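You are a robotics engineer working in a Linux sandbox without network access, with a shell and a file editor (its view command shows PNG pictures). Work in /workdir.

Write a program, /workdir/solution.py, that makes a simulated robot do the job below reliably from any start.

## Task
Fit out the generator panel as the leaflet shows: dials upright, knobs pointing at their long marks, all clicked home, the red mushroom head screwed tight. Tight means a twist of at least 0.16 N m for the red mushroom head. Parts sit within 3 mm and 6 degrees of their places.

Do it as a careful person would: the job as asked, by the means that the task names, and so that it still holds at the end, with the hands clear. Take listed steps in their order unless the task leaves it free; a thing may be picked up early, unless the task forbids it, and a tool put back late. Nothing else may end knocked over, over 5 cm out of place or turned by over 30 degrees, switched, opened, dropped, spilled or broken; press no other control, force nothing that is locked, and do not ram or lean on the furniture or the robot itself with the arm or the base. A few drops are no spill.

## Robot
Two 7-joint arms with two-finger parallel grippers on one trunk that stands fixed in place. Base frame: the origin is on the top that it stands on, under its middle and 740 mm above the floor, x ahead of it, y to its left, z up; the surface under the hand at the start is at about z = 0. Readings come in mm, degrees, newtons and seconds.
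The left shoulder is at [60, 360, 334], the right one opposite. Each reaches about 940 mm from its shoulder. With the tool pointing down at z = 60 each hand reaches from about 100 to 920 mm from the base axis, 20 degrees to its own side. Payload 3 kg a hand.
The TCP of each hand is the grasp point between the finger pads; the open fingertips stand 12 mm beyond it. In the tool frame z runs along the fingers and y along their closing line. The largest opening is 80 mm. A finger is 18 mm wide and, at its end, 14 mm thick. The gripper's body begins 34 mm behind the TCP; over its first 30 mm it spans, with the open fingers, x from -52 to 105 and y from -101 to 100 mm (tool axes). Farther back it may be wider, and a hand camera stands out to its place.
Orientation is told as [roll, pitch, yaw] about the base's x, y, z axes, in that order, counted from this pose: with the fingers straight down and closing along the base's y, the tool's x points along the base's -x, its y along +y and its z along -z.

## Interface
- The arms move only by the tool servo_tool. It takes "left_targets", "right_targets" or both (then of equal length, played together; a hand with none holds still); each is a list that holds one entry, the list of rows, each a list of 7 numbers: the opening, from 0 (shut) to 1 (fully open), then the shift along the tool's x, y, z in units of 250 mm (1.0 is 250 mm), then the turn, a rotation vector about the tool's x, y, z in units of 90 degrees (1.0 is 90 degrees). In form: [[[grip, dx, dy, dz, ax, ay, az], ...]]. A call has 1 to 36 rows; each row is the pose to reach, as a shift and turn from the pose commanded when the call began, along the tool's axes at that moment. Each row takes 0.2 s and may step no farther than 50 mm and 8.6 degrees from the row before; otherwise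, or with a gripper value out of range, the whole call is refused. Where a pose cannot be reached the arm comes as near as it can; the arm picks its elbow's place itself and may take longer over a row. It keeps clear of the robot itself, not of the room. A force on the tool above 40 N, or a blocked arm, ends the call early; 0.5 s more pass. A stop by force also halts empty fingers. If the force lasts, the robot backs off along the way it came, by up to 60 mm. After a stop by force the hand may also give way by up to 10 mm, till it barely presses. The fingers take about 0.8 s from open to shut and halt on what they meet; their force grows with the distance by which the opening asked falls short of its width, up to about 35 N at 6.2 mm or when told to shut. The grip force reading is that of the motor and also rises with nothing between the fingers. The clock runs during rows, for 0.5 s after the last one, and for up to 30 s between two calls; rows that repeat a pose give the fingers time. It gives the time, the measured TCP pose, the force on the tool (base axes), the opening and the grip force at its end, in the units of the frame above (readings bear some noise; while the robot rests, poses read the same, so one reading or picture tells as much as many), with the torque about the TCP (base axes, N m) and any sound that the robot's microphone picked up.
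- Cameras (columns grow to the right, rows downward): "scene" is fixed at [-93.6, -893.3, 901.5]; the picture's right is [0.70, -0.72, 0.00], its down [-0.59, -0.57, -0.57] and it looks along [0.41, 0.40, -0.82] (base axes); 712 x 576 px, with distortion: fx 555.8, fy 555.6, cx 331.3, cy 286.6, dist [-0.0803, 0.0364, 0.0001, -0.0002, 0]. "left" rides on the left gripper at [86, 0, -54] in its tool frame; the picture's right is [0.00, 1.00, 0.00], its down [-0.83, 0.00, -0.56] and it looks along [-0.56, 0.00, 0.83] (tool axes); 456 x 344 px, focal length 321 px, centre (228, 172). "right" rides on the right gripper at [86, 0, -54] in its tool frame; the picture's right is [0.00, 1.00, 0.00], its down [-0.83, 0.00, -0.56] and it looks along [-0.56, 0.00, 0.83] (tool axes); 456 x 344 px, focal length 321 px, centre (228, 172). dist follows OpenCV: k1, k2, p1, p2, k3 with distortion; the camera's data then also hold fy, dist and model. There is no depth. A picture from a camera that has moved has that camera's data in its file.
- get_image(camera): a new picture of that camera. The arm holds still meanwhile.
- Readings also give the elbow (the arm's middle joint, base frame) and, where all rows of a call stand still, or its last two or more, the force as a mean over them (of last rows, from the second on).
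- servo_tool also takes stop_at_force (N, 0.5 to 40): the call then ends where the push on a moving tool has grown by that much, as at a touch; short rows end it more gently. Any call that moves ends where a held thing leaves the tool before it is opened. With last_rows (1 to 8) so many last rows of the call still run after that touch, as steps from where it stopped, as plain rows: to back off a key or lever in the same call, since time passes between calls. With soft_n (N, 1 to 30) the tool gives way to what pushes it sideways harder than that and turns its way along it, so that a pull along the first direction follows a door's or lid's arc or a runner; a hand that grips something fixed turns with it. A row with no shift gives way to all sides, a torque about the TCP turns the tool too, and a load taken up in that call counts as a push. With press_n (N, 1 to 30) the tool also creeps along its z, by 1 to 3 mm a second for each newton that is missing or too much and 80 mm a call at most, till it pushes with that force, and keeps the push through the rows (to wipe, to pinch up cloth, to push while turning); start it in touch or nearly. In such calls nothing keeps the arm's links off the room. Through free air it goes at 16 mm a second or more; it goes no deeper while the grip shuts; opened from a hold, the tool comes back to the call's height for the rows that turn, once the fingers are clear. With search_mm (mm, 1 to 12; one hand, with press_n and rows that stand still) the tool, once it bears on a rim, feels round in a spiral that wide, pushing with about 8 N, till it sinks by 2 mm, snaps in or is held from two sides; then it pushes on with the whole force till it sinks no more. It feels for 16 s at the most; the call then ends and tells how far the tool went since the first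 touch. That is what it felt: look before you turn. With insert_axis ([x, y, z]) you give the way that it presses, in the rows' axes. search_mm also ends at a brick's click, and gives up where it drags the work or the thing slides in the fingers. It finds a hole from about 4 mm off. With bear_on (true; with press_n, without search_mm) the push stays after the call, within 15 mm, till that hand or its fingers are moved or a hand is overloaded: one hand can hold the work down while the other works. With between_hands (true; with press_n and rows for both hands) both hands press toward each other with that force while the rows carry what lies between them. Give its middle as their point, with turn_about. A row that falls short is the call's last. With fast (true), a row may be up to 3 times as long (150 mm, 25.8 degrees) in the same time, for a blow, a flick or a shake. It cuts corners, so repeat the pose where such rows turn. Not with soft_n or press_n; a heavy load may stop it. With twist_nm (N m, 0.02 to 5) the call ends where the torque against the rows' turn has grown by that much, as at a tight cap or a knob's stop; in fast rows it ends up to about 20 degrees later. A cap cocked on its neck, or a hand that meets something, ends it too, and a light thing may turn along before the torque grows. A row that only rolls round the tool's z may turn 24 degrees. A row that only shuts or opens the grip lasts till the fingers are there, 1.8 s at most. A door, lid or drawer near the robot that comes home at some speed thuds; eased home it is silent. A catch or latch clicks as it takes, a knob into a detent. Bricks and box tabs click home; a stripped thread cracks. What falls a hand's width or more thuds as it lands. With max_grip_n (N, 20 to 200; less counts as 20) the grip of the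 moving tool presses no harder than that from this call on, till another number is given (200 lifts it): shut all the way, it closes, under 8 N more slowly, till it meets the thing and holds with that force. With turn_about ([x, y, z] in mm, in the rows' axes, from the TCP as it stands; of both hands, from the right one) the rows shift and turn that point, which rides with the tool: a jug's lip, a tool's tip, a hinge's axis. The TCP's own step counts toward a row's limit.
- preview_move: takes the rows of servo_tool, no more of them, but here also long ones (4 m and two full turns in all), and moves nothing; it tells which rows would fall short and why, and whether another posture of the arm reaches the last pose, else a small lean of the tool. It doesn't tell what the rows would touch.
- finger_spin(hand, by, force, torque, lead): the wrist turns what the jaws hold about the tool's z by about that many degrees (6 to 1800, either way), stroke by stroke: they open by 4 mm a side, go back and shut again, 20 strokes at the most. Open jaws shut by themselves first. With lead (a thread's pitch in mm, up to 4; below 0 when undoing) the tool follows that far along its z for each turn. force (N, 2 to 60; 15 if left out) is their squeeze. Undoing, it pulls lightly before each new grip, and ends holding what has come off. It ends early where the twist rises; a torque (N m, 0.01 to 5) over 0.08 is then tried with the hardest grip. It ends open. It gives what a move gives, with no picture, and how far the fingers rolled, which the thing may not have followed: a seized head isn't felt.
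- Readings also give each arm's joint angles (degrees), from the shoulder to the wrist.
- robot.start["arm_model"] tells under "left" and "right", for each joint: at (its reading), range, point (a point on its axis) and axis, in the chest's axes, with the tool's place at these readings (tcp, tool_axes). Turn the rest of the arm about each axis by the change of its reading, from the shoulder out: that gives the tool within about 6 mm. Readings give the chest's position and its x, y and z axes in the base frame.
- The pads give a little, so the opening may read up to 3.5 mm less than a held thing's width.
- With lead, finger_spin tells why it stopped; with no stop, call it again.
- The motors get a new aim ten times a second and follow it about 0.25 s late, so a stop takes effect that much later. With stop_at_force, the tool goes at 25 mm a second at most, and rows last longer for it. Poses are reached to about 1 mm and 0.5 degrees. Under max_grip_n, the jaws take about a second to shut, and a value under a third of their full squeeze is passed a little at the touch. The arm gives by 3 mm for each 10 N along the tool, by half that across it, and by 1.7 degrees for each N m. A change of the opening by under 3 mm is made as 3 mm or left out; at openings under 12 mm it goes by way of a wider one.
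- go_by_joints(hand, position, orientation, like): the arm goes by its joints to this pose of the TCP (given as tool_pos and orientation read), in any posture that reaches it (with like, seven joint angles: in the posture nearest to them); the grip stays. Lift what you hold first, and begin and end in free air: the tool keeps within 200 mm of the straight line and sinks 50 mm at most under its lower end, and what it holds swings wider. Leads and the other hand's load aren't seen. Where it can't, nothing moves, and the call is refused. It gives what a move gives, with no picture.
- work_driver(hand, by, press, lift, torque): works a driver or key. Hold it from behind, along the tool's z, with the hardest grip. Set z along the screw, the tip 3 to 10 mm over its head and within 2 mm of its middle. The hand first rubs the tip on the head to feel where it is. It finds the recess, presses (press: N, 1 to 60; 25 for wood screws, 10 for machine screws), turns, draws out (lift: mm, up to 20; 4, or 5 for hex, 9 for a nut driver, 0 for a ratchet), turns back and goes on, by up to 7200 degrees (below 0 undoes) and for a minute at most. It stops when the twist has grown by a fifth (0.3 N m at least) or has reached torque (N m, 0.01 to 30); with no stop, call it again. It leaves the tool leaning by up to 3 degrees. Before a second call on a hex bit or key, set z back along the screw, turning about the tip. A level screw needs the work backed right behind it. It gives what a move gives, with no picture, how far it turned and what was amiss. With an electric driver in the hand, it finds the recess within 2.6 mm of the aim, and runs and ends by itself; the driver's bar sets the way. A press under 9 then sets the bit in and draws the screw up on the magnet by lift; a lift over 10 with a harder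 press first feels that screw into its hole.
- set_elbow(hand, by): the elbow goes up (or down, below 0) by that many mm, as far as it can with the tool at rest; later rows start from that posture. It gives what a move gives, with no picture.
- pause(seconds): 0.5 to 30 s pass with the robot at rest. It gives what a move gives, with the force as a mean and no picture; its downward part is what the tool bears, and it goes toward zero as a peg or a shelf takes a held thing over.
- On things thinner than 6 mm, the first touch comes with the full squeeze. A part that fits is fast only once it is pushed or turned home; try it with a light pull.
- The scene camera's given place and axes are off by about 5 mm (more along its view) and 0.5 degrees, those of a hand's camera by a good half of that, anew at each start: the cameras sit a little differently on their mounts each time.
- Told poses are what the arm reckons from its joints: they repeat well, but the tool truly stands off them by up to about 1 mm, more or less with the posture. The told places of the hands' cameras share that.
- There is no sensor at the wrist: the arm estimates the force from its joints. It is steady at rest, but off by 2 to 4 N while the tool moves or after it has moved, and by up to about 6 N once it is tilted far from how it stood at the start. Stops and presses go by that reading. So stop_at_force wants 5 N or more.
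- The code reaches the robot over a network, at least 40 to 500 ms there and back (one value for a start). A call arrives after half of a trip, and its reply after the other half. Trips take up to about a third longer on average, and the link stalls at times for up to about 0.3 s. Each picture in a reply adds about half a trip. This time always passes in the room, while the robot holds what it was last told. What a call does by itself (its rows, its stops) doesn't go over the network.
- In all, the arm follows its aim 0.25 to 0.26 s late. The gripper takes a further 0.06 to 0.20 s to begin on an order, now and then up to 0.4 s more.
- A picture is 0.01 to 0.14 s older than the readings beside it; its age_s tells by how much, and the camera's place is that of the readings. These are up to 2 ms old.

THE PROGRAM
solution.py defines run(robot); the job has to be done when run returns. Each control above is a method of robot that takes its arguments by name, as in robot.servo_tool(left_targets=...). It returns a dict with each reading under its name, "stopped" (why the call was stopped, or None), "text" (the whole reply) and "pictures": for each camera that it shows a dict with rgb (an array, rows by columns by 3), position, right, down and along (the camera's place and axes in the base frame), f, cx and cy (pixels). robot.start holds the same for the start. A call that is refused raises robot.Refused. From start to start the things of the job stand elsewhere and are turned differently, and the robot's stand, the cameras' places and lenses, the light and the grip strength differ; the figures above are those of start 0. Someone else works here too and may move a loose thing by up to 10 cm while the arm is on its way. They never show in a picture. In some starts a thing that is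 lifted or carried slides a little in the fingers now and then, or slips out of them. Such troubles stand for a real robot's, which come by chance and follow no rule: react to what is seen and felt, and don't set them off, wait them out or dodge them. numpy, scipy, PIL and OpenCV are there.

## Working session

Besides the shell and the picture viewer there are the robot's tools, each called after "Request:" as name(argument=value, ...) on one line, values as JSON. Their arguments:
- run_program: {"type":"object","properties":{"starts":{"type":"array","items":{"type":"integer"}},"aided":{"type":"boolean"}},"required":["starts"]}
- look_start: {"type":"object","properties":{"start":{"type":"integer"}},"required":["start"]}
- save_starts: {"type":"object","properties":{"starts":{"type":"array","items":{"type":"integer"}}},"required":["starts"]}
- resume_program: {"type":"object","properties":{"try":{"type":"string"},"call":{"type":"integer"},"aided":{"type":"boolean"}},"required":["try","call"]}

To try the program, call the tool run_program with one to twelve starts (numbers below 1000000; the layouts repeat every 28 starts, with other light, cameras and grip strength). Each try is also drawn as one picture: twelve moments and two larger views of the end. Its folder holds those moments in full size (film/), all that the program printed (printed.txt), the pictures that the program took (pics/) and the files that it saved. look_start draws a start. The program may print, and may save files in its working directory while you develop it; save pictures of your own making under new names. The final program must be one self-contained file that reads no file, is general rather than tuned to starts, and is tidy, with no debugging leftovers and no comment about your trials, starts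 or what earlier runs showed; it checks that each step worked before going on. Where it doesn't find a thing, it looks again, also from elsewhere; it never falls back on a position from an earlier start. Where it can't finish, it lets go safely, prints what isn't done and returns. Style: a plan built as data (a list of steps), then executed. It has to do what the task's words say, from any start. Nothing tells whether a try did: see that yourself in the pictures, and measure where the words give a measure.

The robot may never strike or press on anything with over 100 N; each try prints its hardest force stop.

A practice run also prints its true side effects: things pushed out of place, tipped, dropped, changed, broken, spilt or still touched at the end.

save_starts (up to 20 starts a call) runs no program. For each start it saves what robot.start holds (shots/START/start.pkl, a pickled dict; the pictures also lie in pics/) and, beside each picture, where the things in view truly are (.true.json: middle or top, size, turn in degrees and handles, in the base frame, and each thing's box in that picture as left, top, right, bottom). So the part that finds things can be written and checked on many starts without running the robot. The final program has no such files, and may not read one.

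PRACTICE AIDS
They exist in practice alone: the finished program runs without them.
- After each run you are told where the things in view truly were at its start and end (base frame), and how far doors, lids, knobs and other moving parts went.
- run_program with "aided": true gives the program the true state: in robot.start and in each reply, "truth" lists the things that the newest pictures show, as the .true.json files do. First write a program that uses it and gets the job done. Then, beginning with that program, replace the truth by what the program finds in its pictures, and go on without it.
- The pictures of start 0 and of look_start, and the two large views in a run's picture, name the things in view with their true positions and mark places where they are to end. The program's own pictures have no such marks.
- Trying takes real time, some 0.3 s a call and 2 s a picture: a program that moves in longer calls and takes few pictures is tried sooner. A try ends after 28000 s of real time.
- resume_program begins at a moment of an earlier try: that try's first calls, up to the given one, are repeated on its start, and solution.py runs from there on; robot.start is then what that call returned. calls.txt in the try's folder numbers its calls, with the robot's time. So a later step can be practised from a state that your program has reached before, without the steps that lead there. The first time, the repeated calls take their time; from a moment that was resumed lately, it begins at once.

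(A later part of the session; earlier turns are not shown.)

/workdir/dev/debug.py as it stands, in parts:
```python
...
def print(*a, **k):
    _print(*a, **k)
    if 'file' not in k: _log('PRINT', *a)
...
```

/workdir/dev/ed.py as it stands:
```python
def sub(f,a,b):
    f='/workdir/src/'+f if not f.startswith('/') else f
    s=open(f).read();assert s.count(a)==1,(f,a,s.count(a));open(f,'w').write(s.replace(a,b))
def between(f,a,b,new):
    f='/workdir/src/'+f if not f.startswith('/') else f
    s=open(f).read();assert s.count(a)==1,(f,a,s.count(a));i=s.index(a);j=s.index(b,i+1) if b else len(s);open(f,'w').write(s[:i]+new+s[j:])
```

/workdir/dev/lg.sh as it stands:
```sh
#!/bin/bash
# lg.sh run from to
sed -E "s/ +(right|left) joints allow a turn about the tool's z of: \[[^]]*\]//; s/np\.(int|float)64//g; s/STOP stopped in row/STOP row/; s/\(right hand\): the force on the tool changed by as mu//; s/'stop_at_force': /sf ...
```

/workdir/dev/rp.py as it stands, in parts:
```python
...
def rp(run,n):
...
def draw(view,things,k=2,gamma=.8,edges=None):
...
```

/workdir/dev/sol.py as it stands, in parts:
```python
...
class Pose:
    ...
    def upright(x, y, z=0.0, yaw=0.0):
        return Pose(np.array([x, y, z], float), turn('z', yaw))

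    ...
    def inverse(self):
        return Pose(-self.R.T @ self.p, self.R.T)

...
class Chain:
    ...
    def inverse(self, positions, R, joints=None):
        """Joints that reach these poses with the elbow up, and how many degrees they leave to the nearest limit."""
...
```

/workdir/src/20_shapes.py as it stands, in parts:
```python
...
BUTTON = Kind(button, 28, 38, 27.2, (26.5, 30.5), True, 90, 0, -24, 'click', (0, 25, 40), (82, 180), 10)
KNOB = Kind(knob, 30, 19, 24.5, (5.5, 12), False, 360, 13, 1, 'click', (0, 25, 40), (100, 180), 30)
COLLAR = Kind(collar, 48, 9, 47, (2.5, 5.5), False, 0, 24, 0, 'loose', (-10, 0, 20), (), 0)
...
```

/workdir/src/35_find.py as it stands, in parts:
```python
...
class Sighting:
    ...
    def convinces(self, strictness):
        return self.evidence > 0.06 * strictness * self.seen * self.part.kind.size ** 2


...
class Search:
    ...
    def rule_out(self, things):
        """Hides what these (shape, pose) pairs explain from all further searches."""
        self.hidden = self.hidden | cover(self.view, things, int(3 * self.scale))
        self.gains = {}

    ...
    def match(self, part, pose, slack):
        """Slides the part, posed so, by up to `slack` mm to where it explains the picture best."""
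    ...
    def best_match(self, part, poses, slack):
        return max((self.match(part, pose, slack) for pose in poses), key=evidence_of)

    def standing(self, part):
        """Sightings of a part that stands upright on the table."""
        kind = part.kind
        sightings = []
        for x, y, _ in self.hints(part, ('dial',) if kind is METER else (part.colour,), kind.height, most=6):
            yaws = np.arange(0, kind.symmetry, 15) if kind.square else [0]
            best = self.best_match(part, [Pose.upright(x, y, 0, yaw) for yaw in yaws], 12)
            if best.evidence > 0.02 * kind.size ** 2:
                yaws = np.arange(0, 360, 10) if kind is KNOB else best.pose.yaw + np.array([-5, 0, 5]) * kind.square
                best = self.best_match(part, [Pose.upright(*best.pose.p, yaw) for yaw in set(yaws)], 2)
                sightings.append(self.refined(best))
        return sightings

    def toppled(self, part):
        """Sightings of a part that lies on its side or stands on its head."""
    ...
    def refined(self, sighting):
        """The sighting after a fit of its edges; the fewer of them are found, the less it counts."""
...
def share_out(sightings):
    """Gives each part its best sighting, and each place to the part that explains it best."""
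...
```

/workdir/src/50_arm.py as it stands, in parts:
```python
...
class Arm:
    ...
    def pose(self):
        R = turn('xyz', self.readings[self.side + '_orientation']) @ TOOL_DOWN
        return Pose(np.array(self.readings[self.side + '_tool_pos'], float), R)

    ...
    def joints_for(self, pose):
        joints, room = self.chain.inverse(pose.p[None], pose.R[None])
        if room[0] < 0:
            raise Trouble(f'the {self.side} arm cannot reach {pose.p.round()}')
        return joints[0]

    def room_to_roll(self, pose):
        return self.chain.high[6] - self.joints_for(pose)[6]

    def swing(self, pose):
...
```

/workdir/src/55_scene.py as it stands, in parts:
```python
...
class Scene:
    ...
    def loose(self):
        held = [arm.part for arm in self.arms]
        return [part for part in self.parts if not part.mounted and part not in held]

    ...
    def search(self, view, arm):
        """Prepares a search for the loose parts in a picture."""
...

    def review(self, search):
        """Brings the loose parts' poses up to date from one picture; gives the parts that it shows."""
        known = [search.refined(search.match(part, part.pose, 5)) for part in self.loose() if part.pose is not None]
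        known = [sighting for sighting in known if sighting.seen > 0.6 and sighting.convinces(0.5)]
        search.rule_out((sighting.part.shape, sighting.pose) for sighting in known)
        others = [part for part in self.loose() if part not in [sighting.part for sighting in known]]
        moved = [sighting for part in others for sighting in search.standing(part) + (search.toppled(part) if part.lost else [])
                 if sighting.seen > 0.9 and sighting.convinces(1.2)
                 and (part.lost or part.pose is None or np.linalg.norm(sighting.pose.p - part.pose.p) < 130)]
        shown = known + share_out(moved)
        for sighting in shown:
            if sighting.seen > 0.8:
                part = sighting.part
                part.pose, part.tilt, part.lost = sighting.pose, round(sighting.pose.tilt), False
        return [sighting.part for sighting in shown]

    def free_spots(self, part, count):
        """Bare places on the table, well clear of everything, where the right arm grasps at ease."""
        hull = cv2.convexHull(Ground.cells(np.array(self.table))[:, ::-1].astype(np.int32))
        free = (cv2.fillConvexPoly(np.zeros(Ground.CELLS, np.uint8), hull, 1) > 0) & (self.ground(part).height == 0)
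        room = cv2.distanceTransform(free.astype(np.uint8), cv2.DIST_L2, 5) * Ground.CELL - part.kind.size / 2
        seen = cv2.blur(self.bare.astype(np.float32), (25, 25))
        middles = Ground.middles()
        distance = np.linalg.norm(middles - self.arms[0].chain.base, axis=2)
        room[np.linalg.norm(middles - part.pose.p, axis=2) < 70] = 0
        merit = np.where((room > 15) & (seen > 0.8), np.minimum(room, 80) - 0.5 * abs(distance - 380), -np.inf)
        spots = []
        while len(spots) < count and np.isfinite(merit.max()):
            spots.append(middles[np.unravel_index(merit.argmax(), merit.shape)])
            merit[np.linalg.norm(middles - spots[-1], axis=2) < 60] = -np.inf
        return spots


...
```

```bash
cd /workdir; dev/lg.sh 025_start5 26 172 190 | grep "PIC\|review\|plan_g\|PRINT\|TOPP\|LOC" | cut -c1-170 | tail -42; cat dev/rp.py; cat src/30_vision.py
```

```text
[ 46  120s]    r PIC p015
[ 46  120s] review black meter; green button err [-0.  -0.  -0.1] yaw -0.1 tilt 82.0/82 foot 10.3/-3.0 (0.6s)
[ 58  157s] LOCATE green button
[ 61  161s]    r PIC p016
[ 61  162s] review black meter; green button err [0.1 0.3 0. ] yaw 0.2 tilt 0.0/0 foot 0.0/0.0; blue knob (0.7s)
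[ 61  162s] plan_grasp green button cost 3.7 right [137.1  23.3  41.4] y-14.8 l30.0 r0.0 direct tilt 0
[ 67  170s]    r PIC p017
[ 67  171s] review black meter (1.0s)
[ 67  171s] PRINT green button: the green button is gone from its place
[ 67  171s] LOCATE green button
[ 73  180s]    r PIC p018
[ 73  180s] review black meter; blue knob; green button err [-0.1  0.2  0. ] yaw -0.2 tilt 0.0/0 foot 0.0/0.0 (0.9s)
[ 73  181s] plan_grasp green button cost 2.0 right [177.9 -35.8  41.4] y74.8 l30.0 r0.0 direct tilt 0
[ 78  187s]    r PIC p019
[ 78  188s] review black meter; green button err [-0.9  0.6  0. ] yaw -1.0 tilt 0.0/0 foot 0.0/0.0 (0.4s)
[ 86  203s]    r PIC p020
[ 91  221s] plan_grasp blue knob cost 0.0 right [294.7 -79.7  20.5] y50.3 l35.0 r0.0 RELAY tilt 0
[ 95  226s]    r PIC p021
[ 95  227s] review red mushroom head; blue knob err [ 0.2  0.1 -0.5] yaw 0.7 tilt 0.0/0 foot 0.0/0.0 (0.6s)
[104  254s] TOPPLED blue knob
[104  254s] LOCATE blue knob
[107  260s]    r PIC p022
[107  261s] review white lamp; green lamp; blue lamp; red lamp; red button; blue knob err [-0.6 -0.   1.3] yaw 178.7 tilt 100.0/96 foot 16.0/-7.0 (0.5s)
[107  264s] plan_grasp white lamp cost 9.4 right [ 361.  -656.9   38.5] y112.5 l0.0 r0.0 RELAY tilt 0
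[111  273s]    r PIC p023
[111  273s] review white lamp err [-1.  -0.5  0. ] yaw -0.0 tilt 0.0/0 foot 0.0/0.0; green lamp; red lamp; blue knob (0.3s)
[121  301s] plan_grasp blue knob cost 43.4 right [ 368.4 -600.9   19.8] y-16.8 l25.0 r0.0 RELAY tilt 100
[125  307s]    r PIC p024
[125  308s] review green lamp; red lamp; blue knob err [-0.6 -0.1  1.3] yaw 178.2 tilt 100.0/96 foot 16.0/-7.0 (0.3s)
[135  336s] LOCATE blue knob
[138  340s]    r PIC p025
[138  340s] review black meter; white lamp; blue knob err [0.1 0.3 1.3] yaw 177.9 tilt 100.0/96 foot 16.0/-7.0 (0.6s)
[138  341s] plan_grasp blue knob cost 17.6 right [138.2  27.1  19.5] y-112.1 l-30.0 r0.0 RELAY tilt 100
[144  351s]    r PIC p026
[144  351s] review black meter; yellow lamp; black knob; blue knob err [1.3 2.9 1.3] yaw 178.0 tilt 100.0/96 foot 16.0/-7.0 (0.4s)
[154  381s] LOCATE blue knob
[157  387s]    r PIC p027
[157  387s] review green lamp; blue lamp; red lamp; red button; blue knob err [-0.5  3.6  4. ] yaw -166.2 tilt 20.0/0 foot 5.1/0.0 (0.3s)
[157  389s] plan_grasp blue knob cost 12.3 right [ 361.6 -582.9   20. ] y80.8 l5.0 r0.0 RELAY tilt 20
[161  398s]    r PIC p028
[161  398s] review green lamp; red button; blue knob err [-1.4 -1.7  4. ] yaw -167.1 tilt 20.0/0 foot 5.1/0.0 (0.5s)
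[171  433s] LOCATE blue knob
"""replay helper: rebuild scene/arm/view from a debug pkl"""
from vis import *
import glob
ST=pickle.load(open('/workdir/shots/0/start.pkl','rb'))
class Rob:
    start=ST
def P_(x): return None if x is None else Pose(*x)
def rp(run,n):
    d=pickle.load(open(glob.glob(f'/workdir/runs/{run}*/p{n:03d}.pkl')[0],'rb')) if not isinstance(n,str) else pickle.load(open(n,'rb'))
    rd=dict(ST);arms=[Arm(Rob,k,rd) for k in('right','left')];sc=Scene(leaflet_steps(),arms)
    a=arms[d['side']=='left'];T=P_(d['pose'])
    rd[a.side+'_tool_pos']=T.p;rd[a.side+'_orientation']=Rotation.from_matrix(T.R@TOOL_DOWN).as_euler('xyz',degrees=True);rd[a.side+'_gripper_width']=d['opening']
    a.mount,a.white=d['mount'],d['white'];sc.panel=P_(d['panel']);sc.leaflet=P_(d['leaflet'])
    for p in sc.parts:
        p.pose,p.mounted,p.lost=P_(d['parts'][p.name][0]),*d['parts'][p.name][1:]
        if p.name==d['part']: a.part=p;a.held=P_(d['held'])
    return sc,a,View(d['pic'],a.mount,a.white),d['truth']
def draw(view,things,k=2,gamma=.8,edges=None):
    im=cv2.resize(view.picture['rgb'][...,::-1],None,fx=k,fy=k,interpolation=cv2.INTER_CUBIC);im=(255*(im/255.)**gamma).astype(np.uint8)
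    for shape,pose,col in things:
        for _,c in faces(view,shape,pose):
            cv2.polylines(im,[np.round(((view.project(pose(c))+.5)*k-.5)*16).astype(np.int32)],True,col,1,cv2.LINE_AA,4)
    if edges is not None:
        for u in (edges+.5)*k-.5: cv2.circle(im,tuple(u.round().astype(int)),1,(255,0,255),-1)
    return im

# ---------------------------------------------------------------- pictures

def unlikeness(image, colour, dim, bright):
    """How far each pixel is from a colour in any light from dim to bright, up to a limit."""
    light = np.clip((image * colour).sum(-1) / (colour * colour).sum(-1), dim, bright)
    rest = image - light[..., None] * colour
    if colour.ndim == 1 and np.ptp(colour) > 0.2:
        hue = colour - colour.mean()
        rest = image - np.clip(image @ hue / (hue @ hue), dim, bright)[..., None] * colour
        rest = 1.4 * (rest - np.clip(rest.mean(-1, keepdims=True), -0.2, 0.4))
    return np.minimum(np.linalg.norm(rest, axis=2), 0.25)


class View:
    """A picture and its camera. `mount` is the shift and turn by which the camera sits off its given place."""

    def __init__(self, picture, mount=np.zeros(6), white=160.0):
        self.picture = picture
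        self.image = picture['rgb'].astype(np.float32) / np.float32(white)
        self.size = self.image.shape[1::-1]
        self.unlikeness = {}
        self.remount(mount)

    def remount(self, mount):
        given = Rotation.from_matrix([self.picture[k] for k in ('right', 'down', 'along')]).as_matrix()
        self.origin = self.picture['position'] + mount[:3] @ given
        self.axes = Rotation.from_rotvec(mount[3:], degrees=True).as_matrix() @ given

    def project(self, points):
        local = (points - self.origin) @ self.axes.T
        flat = local[..., :2] / np.maximum(local[..., 2:], 1.0)
        k1, k2 = self.picture.get('dist', (0, 0))[:2]
        r2 = np.minimum((flat ** 2).sum(-1, keepdims=True), 2.0)
        return flat * (1 + k1 * r2 + k2 * r2 ** 2) * self.picture['f'] + self.centre

    def cast(self, pixels, z):
        """Where the rays through these pixels meet the level z."""
        flat = (np.asarray(pixels) - self.centre) / self.picture['f']
        rays = flat @ self.axes[:2] + self.axes[2]
        return self.origin + rays * (z - self.origin[2]) / rays[..., 2:]

    @property
    def centre(self):
        return np.array([self.picture['cx'], self.picture['cy']]) - 0.5

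    def inside(self, pixels, margin=0):
        return ((pixels >= margin) & (pixels <= np.subtract(self.size, 1 + margin))).all(-1)

    def unlike(self, code):
        if code not in self.unlikeness:
            self.unlikeness[code] = unlikeness(self.image, PALETTE[code], *list(COLOURS.values())[code][1:])
        return self.unlikeness[code]

    def sample(self, pixels):
        """Colours at a two-dimensional array of pixel places."""
        pixels = pixels.astype(np.float32)
        return cv2.remap(self.image, pixels[..., 0], pixels[..., 1], cv2.INTER_CUBIC, borderMode=cv2.BORDER_REPLICATE)


def faces(view, shape, pose):
    """The outlines that a shape shows, the farthest first: (colour code, corners in the shape's axes)."""
    eye = pose.inverse()(view.origin)[2]
    shown = []
    below = [piece for piece in shape if piece[1][0, 2] <= eye]
    above = [piece for piece in shape if piece[1][0, 2] > eye and piece[1] is not piece[2]]
    for colour, low, high in above[::-1] + below:
        corners = np.vstack([low, high])
        hull = cv2.convexHull(view.project(pose(corners)).astype(np.float32), returnPoints=False)
        shown.append((CODE[colour], corners[hull[:, 0]]))
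    return shown


def paint(canvas, view, shape, pose, code=None, scale=1, corner=(0, 0)):
    """Draws a shape's colour codes, or one code all over it, on a canvas that begins at the pixel `corner`."""
    for own, corners in faces(view, shape, pose):
        pixels = (view.project(pose(corners)) - corner + 0.5) * scale - 0.5
        cv2.fillConvexPoly(canvas, np.round(pixels * 16).astype(np.int32), own if code is None else code, shift=4)
    return canvas


def cover(view, things, margin=0):
    """The pixels that these (shape, pose) pairs take up."""
    canvas = np.zeros(view.size[::-1], np.uint8)
    for shape, pose in things:
        paint(canvas, view, shape, pose, 1)
    return cv2.dilate(canvas, np.ones((2 * margin + 1,) * 2, np.uint8)) > 0


def find_edges(view, shape, pose, reach, hidden=None):
    """Looks for a shape's edges within `reach` pixels of where the pose puts them.

    Gives the points of the shape that were found, their pixels, the edges' normals and how many were looked for.
    """
    fine = 4
    canvas = paint(np.zeros(np.multiply(view.size[::-1], fine), np.uint8), view, shape, pose, scale=fine)
    points, normals, codes = [], [], []
    for code, corners in faces(view, shape, pose):
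        pixels = view.project(pose(corners))
        steps = np.roll(pixels, -1, 0) - pixels
        lengths = np.linalg.norm(steps, axis=1) + 1e-9
        along = np.r_[0, np.cumsum(lengths)]
        places = np.arange(1.0, along[-1], 2.0)
        side = np.searchsorted(along, places) - 1
        share = ((places - along[side]) / lengths[side])[:, None]
        points.append(corners[side] * (1 - share) + np.roll(corners, -1, 0)[side] * share)
        normals.append((steps / lengths[:, None])[side, ::-1] * [1, -1])
        codes.append(np.full(len(side), code))
    points, normals, codes = np.vstack(points), np.vstack(normals), np.concatenate(codes)
    pixels = view.project(pose(points))
    keep = view.inside(pixels, reach + 2)
    if hidden is not None:
        keep[keep] = ~hidden[tuple(np.round(pixels[keep]).astype(int).T[::-1])]
    points, normals, codes, pixels = points[keep], normals[keep], codes[keep], pixels[keep]
    inner, outer = (canvas[tuple(np.round((pixels + way * normals + 0.5) * fine - 0.5).astype(int).T[::-1])]
                    for way in (-0.6, 0.6))
    keep = (inner == codes) & (outer != codes)
    points, normals, pixels, inner, outer = points[keep], normals[keep], pixels[keep], inner[keep], outer[keep]
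    if not len(points):
        return points, pixels, normals, 0
    offsets = np.arange(-reach - 0.75, reach + 0.76, 0.25)
    profiles = view.sample(pixels[:, None] + normals[:, None] * offsets[:, None])
    slopes = profiles[:, 4:] - profiles[:, :-4]
    beyond = np.where(outer[:, None] == CODE['table'], profiles[:, -1], PALETTE[outer])
    contrast = beyond - PALETTE[inner]
    contrast -= 0.6 * contrast.mean(1, keepdims=True)
    strength = np.einsum('nsc,nc->ns', slopes, contrast / (np.linalg.norm(contrast, axis=1, keepdims=True) + 1e-6))
    rows, best = np.arange(len(points)), strength[:, 1:-1].argmax(1) + 1
    before, peak, after = (strength[rows, best + k] for k in (-1, 0, 1))
    found = (peak > 0.04) & (peak >= before) & (peak >= after)
    offset = offsets[best + 2] + 0.125 * (before - after) / np.minimum(before - 2 * peak + after, -1e-6)
    return points[found], (pixels + normals * offset[:, None])[found], normals[found], len(points)


def edge_errors(view, pose, edges):
    points, pixels, normals, _ = edges
    return ((view.project(pose(points)) - pixels) * normals).sum(1)


def softened(errors):
    """Errors in pixels, shrunk so that the large ones count less."""
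    return errors * np.sqrt(2 / (1 + np.hypot(1, errors / 0.4)))


def fit(view, shape, posed, spread, hidden=None, reaches=(3, 2, 1.5, 1.5), guess=None, finder=find_edges):
    """Fits a shape to a picture. `posed` makes a pose from numbers that lie about `spread` round zero.

    Gives the numbers and the share of the shape's edges that the picture bears out.
    """
    spread = np.asarray(spread, float)
    numbers = np.zeros(len(spread)) if guess is None else guess
    for reach in reaches:
        edges = finder(view, shape, posed(numbers), reach, hidden)
        if len(edges[0]) < 12:
            return numbers, 0.0
        numbers = least_squares(lambda x: np.r_[softened(edge_errors(view, posed(x), edges)), x / spread], numbers,
                                x_scale=spread, max_nfev=12).x
    return numbers, (abs(edge_errors(view, posed(numbers), edges)) < 0.9).sum() / edges[3]
```

```bash
cd /workdir; for s in 15 14 3; do echo "## $s"; dev/lg.sh 025_start$s 26 400 200 | grep "review\|plan_g\|PRINT\|TOPP\|HELD\|FEEL\|passed its" | sed -E 's/review ([a-z]+ [a-z]+( head)?; )*/review /; s/; [a-z; ]* \(/ (/' | awk '{k=$0; sub(/^\[[^]]*\]/,"",k); gsub(/[-0-9. ]/,"",k); c[k]++; if (c[k]<=3) print}' | cut -c1-150 | head -32; done
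```

```text
## 15
[ 26   72s] plan_grasp blue lamp cost 0.0 right [ 295.1 -654.4   41.5] y-52.5 l35.0 r0.0 RELAY tilt 0.0
[ 30   80s] review blue lamp err [-0.6 -0.6  0. ] yaw -0.0 tilt 0.0/0 foot 0.0/0.0 (0.3s)
[ 39  107s] TOPPLED blue lamp
[ 42  115s] review blue lamp err [-1.9  1.7 13.4] yaw -0.0 tilt 55.0/81 foot 15.5/-7.0 (0.2s)
[ 42  116s] plan_grasp blue lamp cost 15.0 right [ 277.4 -668.6   31. ] y-23.0 l0.0 r0.0 RELAY tilt 55
[ 46  122s] review green lamp (0.8s)
[ 46  122s] PRINT blue lamp: the blue lamp is gone from its place
[ 50  130s] review blue lamp err [-0.4 -0.7 13.4] yaw -0.0 tilt 55.0/81 foot 15.5/-7.0 (0.2s)
[ 50  131s] plan_grasp blue lamp cost 14.9 right [ 278.9 -671.2   31. ] y-21.9 l0.0 r0.0 RELAY tilt 55
[ 54  138s] review green lamp (0.9s)
[ 54  138s] PRINT blue lamp: the blue lamp is gone from its place
[ 62  154s] review green lamp (0.8s)
[ 62  154s] PRINT blue lamp: the blue lamp is gone from its place
[ 70  168s] review green button (0.7s)
[102  226s] review green button (0.7s)
[118  255s] review green button (0.6s)
[150  312s] PRINT X blue lamp too many attempts have failed
[150  312s] plan_grasp red mushroom head cost 0.0 right [ 365.9 -246.1   23.7] y45.0 l25.0 r0.0 RELAY tilt 0.0
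[155  320s] review red mushroom head err [ 0.4 -0.4  0. ] yaw -0.0 tilt 0.0/0 foot 0.0/0.0 (0.5s)
[166  347s] TOPPLED red mushroom head
[169  354s] review red mushroom head err [0.3 0.2 0. ] yaw -0.0 tilt 0.0/0 foot 0.0/0.0 (1.0s)
[171  362s] plan_grasp yellow collar cost 1.5 right [ 439.1 -264.3   14.5] y45.0 l0.0 r0.0 direct tilt 0.0
[175  372s] review yellow collar err [-0.3 -0.6 -0.5] yaw 0.0 tilt 0.0/0 foot 0.0/0.0 (0.6s)
[183  393s] panel_seen HELD yellow collar err [ 0.2  0.1 -0.5] yaw -0.0 tilt 0.3/0 foot 86.0/86.0; panel shift [-0.4  0.2 -0.2] (0.0s)
[187  411s] plan_grasp red mushroom head cost 11.3 right [112.3 -73.8  23.9] y22.5 l30.0 r0.0 RELAY tilt 0
[191  423s] review red mushroom head err [-0.2 -0.1  0. ] yaw -0.0 tilt 0.0/0 foot 0.0/0.0 (0.2s)
[203  457s] plan_grasp red mushroom head cost 0.5 right [138.  12.  21.] y142.5 l0.0 r0.0 direct tilt 0
[212  477s] PRINT red mushroom head: the right arm cannot reach [ 390. -562.   86.]
[221  501s] plan_grasp red mushroom head cost 0.5 right [138.  12.  21.] y142.5 l0.0 r0.0 direct tilt 0
[230  522s] PRINT red mushroom head: the right arm cannot reach [ 390. -562.   86.]
[239  549s] plan_grasp red mushroom head cost 0.5 right [138.  12.  21.] y142.5 l0.0 r0.0 direct tilt 0
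[246  566s] PRINT red mushroom head: the right arm cannot reach [ 390. -562.   86.]
## 14
[ 26   68s] plan_grasp black meter cost 0.0 right [249.5 -62.9  47.5] y52.1 l35.0 r0.0 RELAY tilt 0.0
[ 30   80s] review black meter err [-0.5  0.5 -0.5] yaw 0.1 tilt 0.0/0 foot 0.0/0.0 (0.5s)
[ 39  107s] TOPPLED black meter
[ 42  116s] review black meter err [-1.3 -0.2  0.2] yaw -89.8 tilt 86.0/86 foot 21.7/-2.0 (1.4s)
[ 42  117s] plan_grasp black meter cost 9.2 right [142.5 104.7  29.7] y-104.8 l-25.0 r0.0 RELAY tilt 86
[ 46  129s] review  (0.8s)
[ 46  129s] PRINT black meter: the black meter is gone from its place
[ 50  141s] review black meter err [-1.3 -0.4  0.2] yaw -89.9 tilt 86.0/86 foot 21.7/-2.0 (1.0s)
[ 50  143s] plan_grasp black meter cost 9.2 right [142.4 104.5  29.7] y-104.9 l-25.0 r0.0 RELAY tilt 86
[ 54  154s] review  (0.8s)
[ 54  154s] PRINT black meter: the black meter is gone from its place
[ 62  178s] review  (0.8s)
[ 62  178s] PRINT black meter: the black meter is gone from its place
[150  445s] PRINT X black meter too many attempts have failed
[150  445s] plan_grasp blue lamp cost 0.0 right [ 410.9 -543.7   41.5] y-52.5 l35.0 r0.0 RELAY tilt 0.0
[156  462s] review green button (1.4s)
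[156  462s] PRINT X blue lamp the blue lamp is gone from its place
## 3
[ 26   68s] plan_grasp green button cost 0.0 right [ 369.5 -575.9   41.5] y-82.1 l35.0 r0.0 RELAY tilt 0.0
[ 30   76s] review green button err [ 0.5 -0.3  0. ] yaw -0.3 tilt 0.0/0 foot 0.0/0.0 (0.4s)
[ 40  106s] TOPPLED green button
[ 43  114s] review green button err [-1.4  0.7 -0.1] yaw -0.0 tilt 82.0/82 foot 10.3/-3.0 (0.9s)
[ 43  115s] plan_grasp green button cost 9.2 right [139.2  94.1  20. ] y-105.0 l-25.0 r0.0 RELAY tilt 82
[ 47  125s] review green button err [-1.1 -0.1 -0.1] yaw -0.2 tilt 82.0/82 foot 10.3/-3.0 (0.6s)
[ 62  171s] plan_grasp green button cost 1.4 right [217.4 -62.2  41.4] y22.4 l30.0 r0.0 direct tilt 0
[ 74  195s] panel_seen HELD green button err [-0.5  0.5  0.4] yaw 0.2 tilt 0.3/0 foot 61.4/61.0; panel shift [ 0.6 -0.1 -0.1] (0.0s)
[ 80  214s] plan_grasp blue knob cost 0.0 right [316.2 -71.2  20.5] y109.9 l35.0 r0.0 RELAY tilt 0
[ 84  219s] review blue knob err [-1.   0.3 -0.5] yaw 0.2 tilt 0.0/0 foot 0.0/0.0 (0.3s)
[ 93  248s] TOPPLED blue knob
[ 96  256s] review blue knob err [-0.2  0.5 -0.7] yaw 133.4 tilt 180.0/180 foot 18.8/0.0 (0.8s)
[ 96  258s] plan_grasp blue knob cost 39.5 right [ 415.8 -595.5   15.3] y-105.6 l0.0 r0.0 RELAY tilt 180
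[100  266s] review blue knob err [-0.6 -0.9 -0.7] yaw 131.2 tilt 180.0/180 foot 18.8/0.0 (0.5s)
[113  311s] plan_grasp blue knob cost 26.5 right [290.7 -53.6  17.9] y-157.2 l-30.0 r0.0 RELAY tilt 180
[147  406s] plan_grasp blue knob cost 23.2 left [281.5 -59.   19.1] y-142.5 l45.0 r0.0 RELAY tilt 105
[173  487s] plan_grasp blue knob cost 15.8 left [137.7  13.3  21.1] y-50.8 l25.0 r0.0 RELAY tilt 30
[209  592s] plan_grasp blue knob cost 0.9 right [287.2 -56.7  20.4] y35.1 l30.0 r0.0 direct tilt 0
[221  621s] panel_seen HELD blue knob err [-0.2 -0.  -0.2] yaw -157.3 tilt 0.2/0 foot 75.3/75.0; panel shift [ 0.4 -0.4 -0.3] (0.0s)
[229  647s] panel_seen HELD blue knob err [ 0.2  0.4 -1.3] yaw -156.8 tilt 0.2/0 foot 75.2/76.0; panel shift [ 0.3 -0.3 -0.2] (0.0s)
[234  668s]    r servo [ 268.6 -466.1   68.8] y-14.3 l30.0 r0.2 w24.6 F [-1.5 -1.4 -1.4] {sf(30)} STOP row 12 (right hand): the force on the tool pass
[237  674s] panel_seen HELD blue knob err [ 0.2  0.2 -1.2] yaw -156.7 tilt 0.2/0 foot 74.3/76.0; panel shift [ 0.5 -0.4 -0.2] (0.0s)
[242  694s]    r servo [ 268.9 -466.    68.1] y-13.7 l30.0 r0.0 w24.6 F [-0.5 -0.4  0.9] {sf(30)} STOP row 13 (right hand): the force on the tool pass
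[252  730s] plan_grasp blue knob cost 0.9 right [288.  -56.   20.4] y37.5 l30.0 r0.0 direct tilt 0
[275  802s]    r servo [ 269.8 -466.1   68.2] y-14.7 l29.9 r0.0 w24.4 F [-0.8 -1.4 -0.2] {sf(22)} STOP row 15 (right hand): the force on the tool pass
[295  871s] plan_grasp blue knob cost 0.9 right [288.  -56.   20.4] y37.5 l30.0 r0.0 direct tilt 0
[298  877s] PRINT blue knob: things have shifted round the blue knob
```

```bash
cd /workdir; cat > /tmp/e.py <<'E'
import sys; sys.path.insert(0,'dev')
from ed import *
# review: no stale poses, pointer checked anew
between('55_scene.py','    def review(self, search):','    def free_spots','''    def review(self, search):
        """Brings the loose parts' poses up to date from one picture; gives the parts that it shows."""
        known = [search.again(part) for part in self.loose() if part.pose is not None and not part.lost]
        known = [sighting for sighting in known if sighting.seen > 0.6 and sighting.convinces(0.5)]
        search.rule_out((sighting.part.shape, sighting.pose) for sighting in known)
        others = [part for part in self.loose() if part not in [sighting.part for sighting in known]]
        moved = [sighting for part in others for sighting in search.standing(part) + (search.toppled(part) if part.lost else [])
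                 if sighting.seen > 0.9 and sighting.convinces(1.2)
                 and (part.lost or part.pose is None or np.linalg.norm(sighting.pose.p - part.pose.p) < 130)]
        shown = known + share_out(moved)
        for sighting in shown:
            if sighting.seen > 0.8:
                part = sighting.part
                part.pose, part.tilt, part.lost = sighting.pose, round(sighting.pose.tilt), False
        return [sighting.part for sighting in shown]

''')
sub('35_find.py','''    def standing(self, part):''','''    def again(self, part):
        """The sighting of a part near its known pose. A knob's pointer is sought anew if it shows clearly elsewhere."""
        sighting = self.refined(self.match(part, part.pose, 5))
        if part.kind is not KNOB or part.tilt or sighting.seen < 0.8:
            return sighting
        same = self.match(part, sighting.pose, 0)
        best = self.best_match(part, [sighting.pose * Pose.upright(0, 0, 0, yaw) for yaw in range(10, 360, 10)], 0)
        return self.refined(best) if best.evidence > same.evidence + 2 else sighting

    def standing(self, part):''')
sub('20_shapes.py','(100, 180), 30)','(96, 180), 30)')
sub('50_arm.py','''    def room_to_roll(self, pose):
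        return self.chain.high[6] - self.joints_for(pose)[6]
''','''    def room_to_roll(self, pose):
        return self.chain.high[6] - self.chain.inverse(pose.p[None], pose.R[None])[0][0, 6]
''')
E
python /tmp/e.py; ./build.sh d dev/top.py; cd dev; cat > w9.py <<'E'
from rp import *
ims=[]
for run,n,name in (('025_start14',15,'black meter'),('025_start5',29,'blue knob'),('025_start5',30,'blue knob'),('025_start5',31,'blue knob')):
    sc,a,v,T=rp(run,n);p=[p for p in sc.parts if p.name==name][0];p.tilt=round(p.pose.tilt)
    se=sc.search(v,a);s=se.again(p);print(run,n,s.evidence,s.seen,s.pose.yaw,p.pose.yaw,[t['yaw']+90 for k,t in T.items() if 'blue pointer' in k])
    ims.append(draw(v,[(p.shape,s.pose,(0,255,0))],k=1))
cv2.imwrite('../view/a.png',np.vstack([np.hstack(ims[:2]),np.hstack(ims[2:])]))
E
python w9.py
```

```text
025_start14 15 -158.4586970142112 1.0 75.20222479784465 75.17828683593997 [-4.0]
025_start5 29 145.44864473565355 1.0 50.0773958332331 -112.49999999999999 [50.0]
025_start5 30 165.7202663589028 1.0 51.58067958284003 -117.10315812164494 [50.0]
025_start5 31 171.24851363128548 1.0 -94.96114048461483 97.5 [265.0]
```

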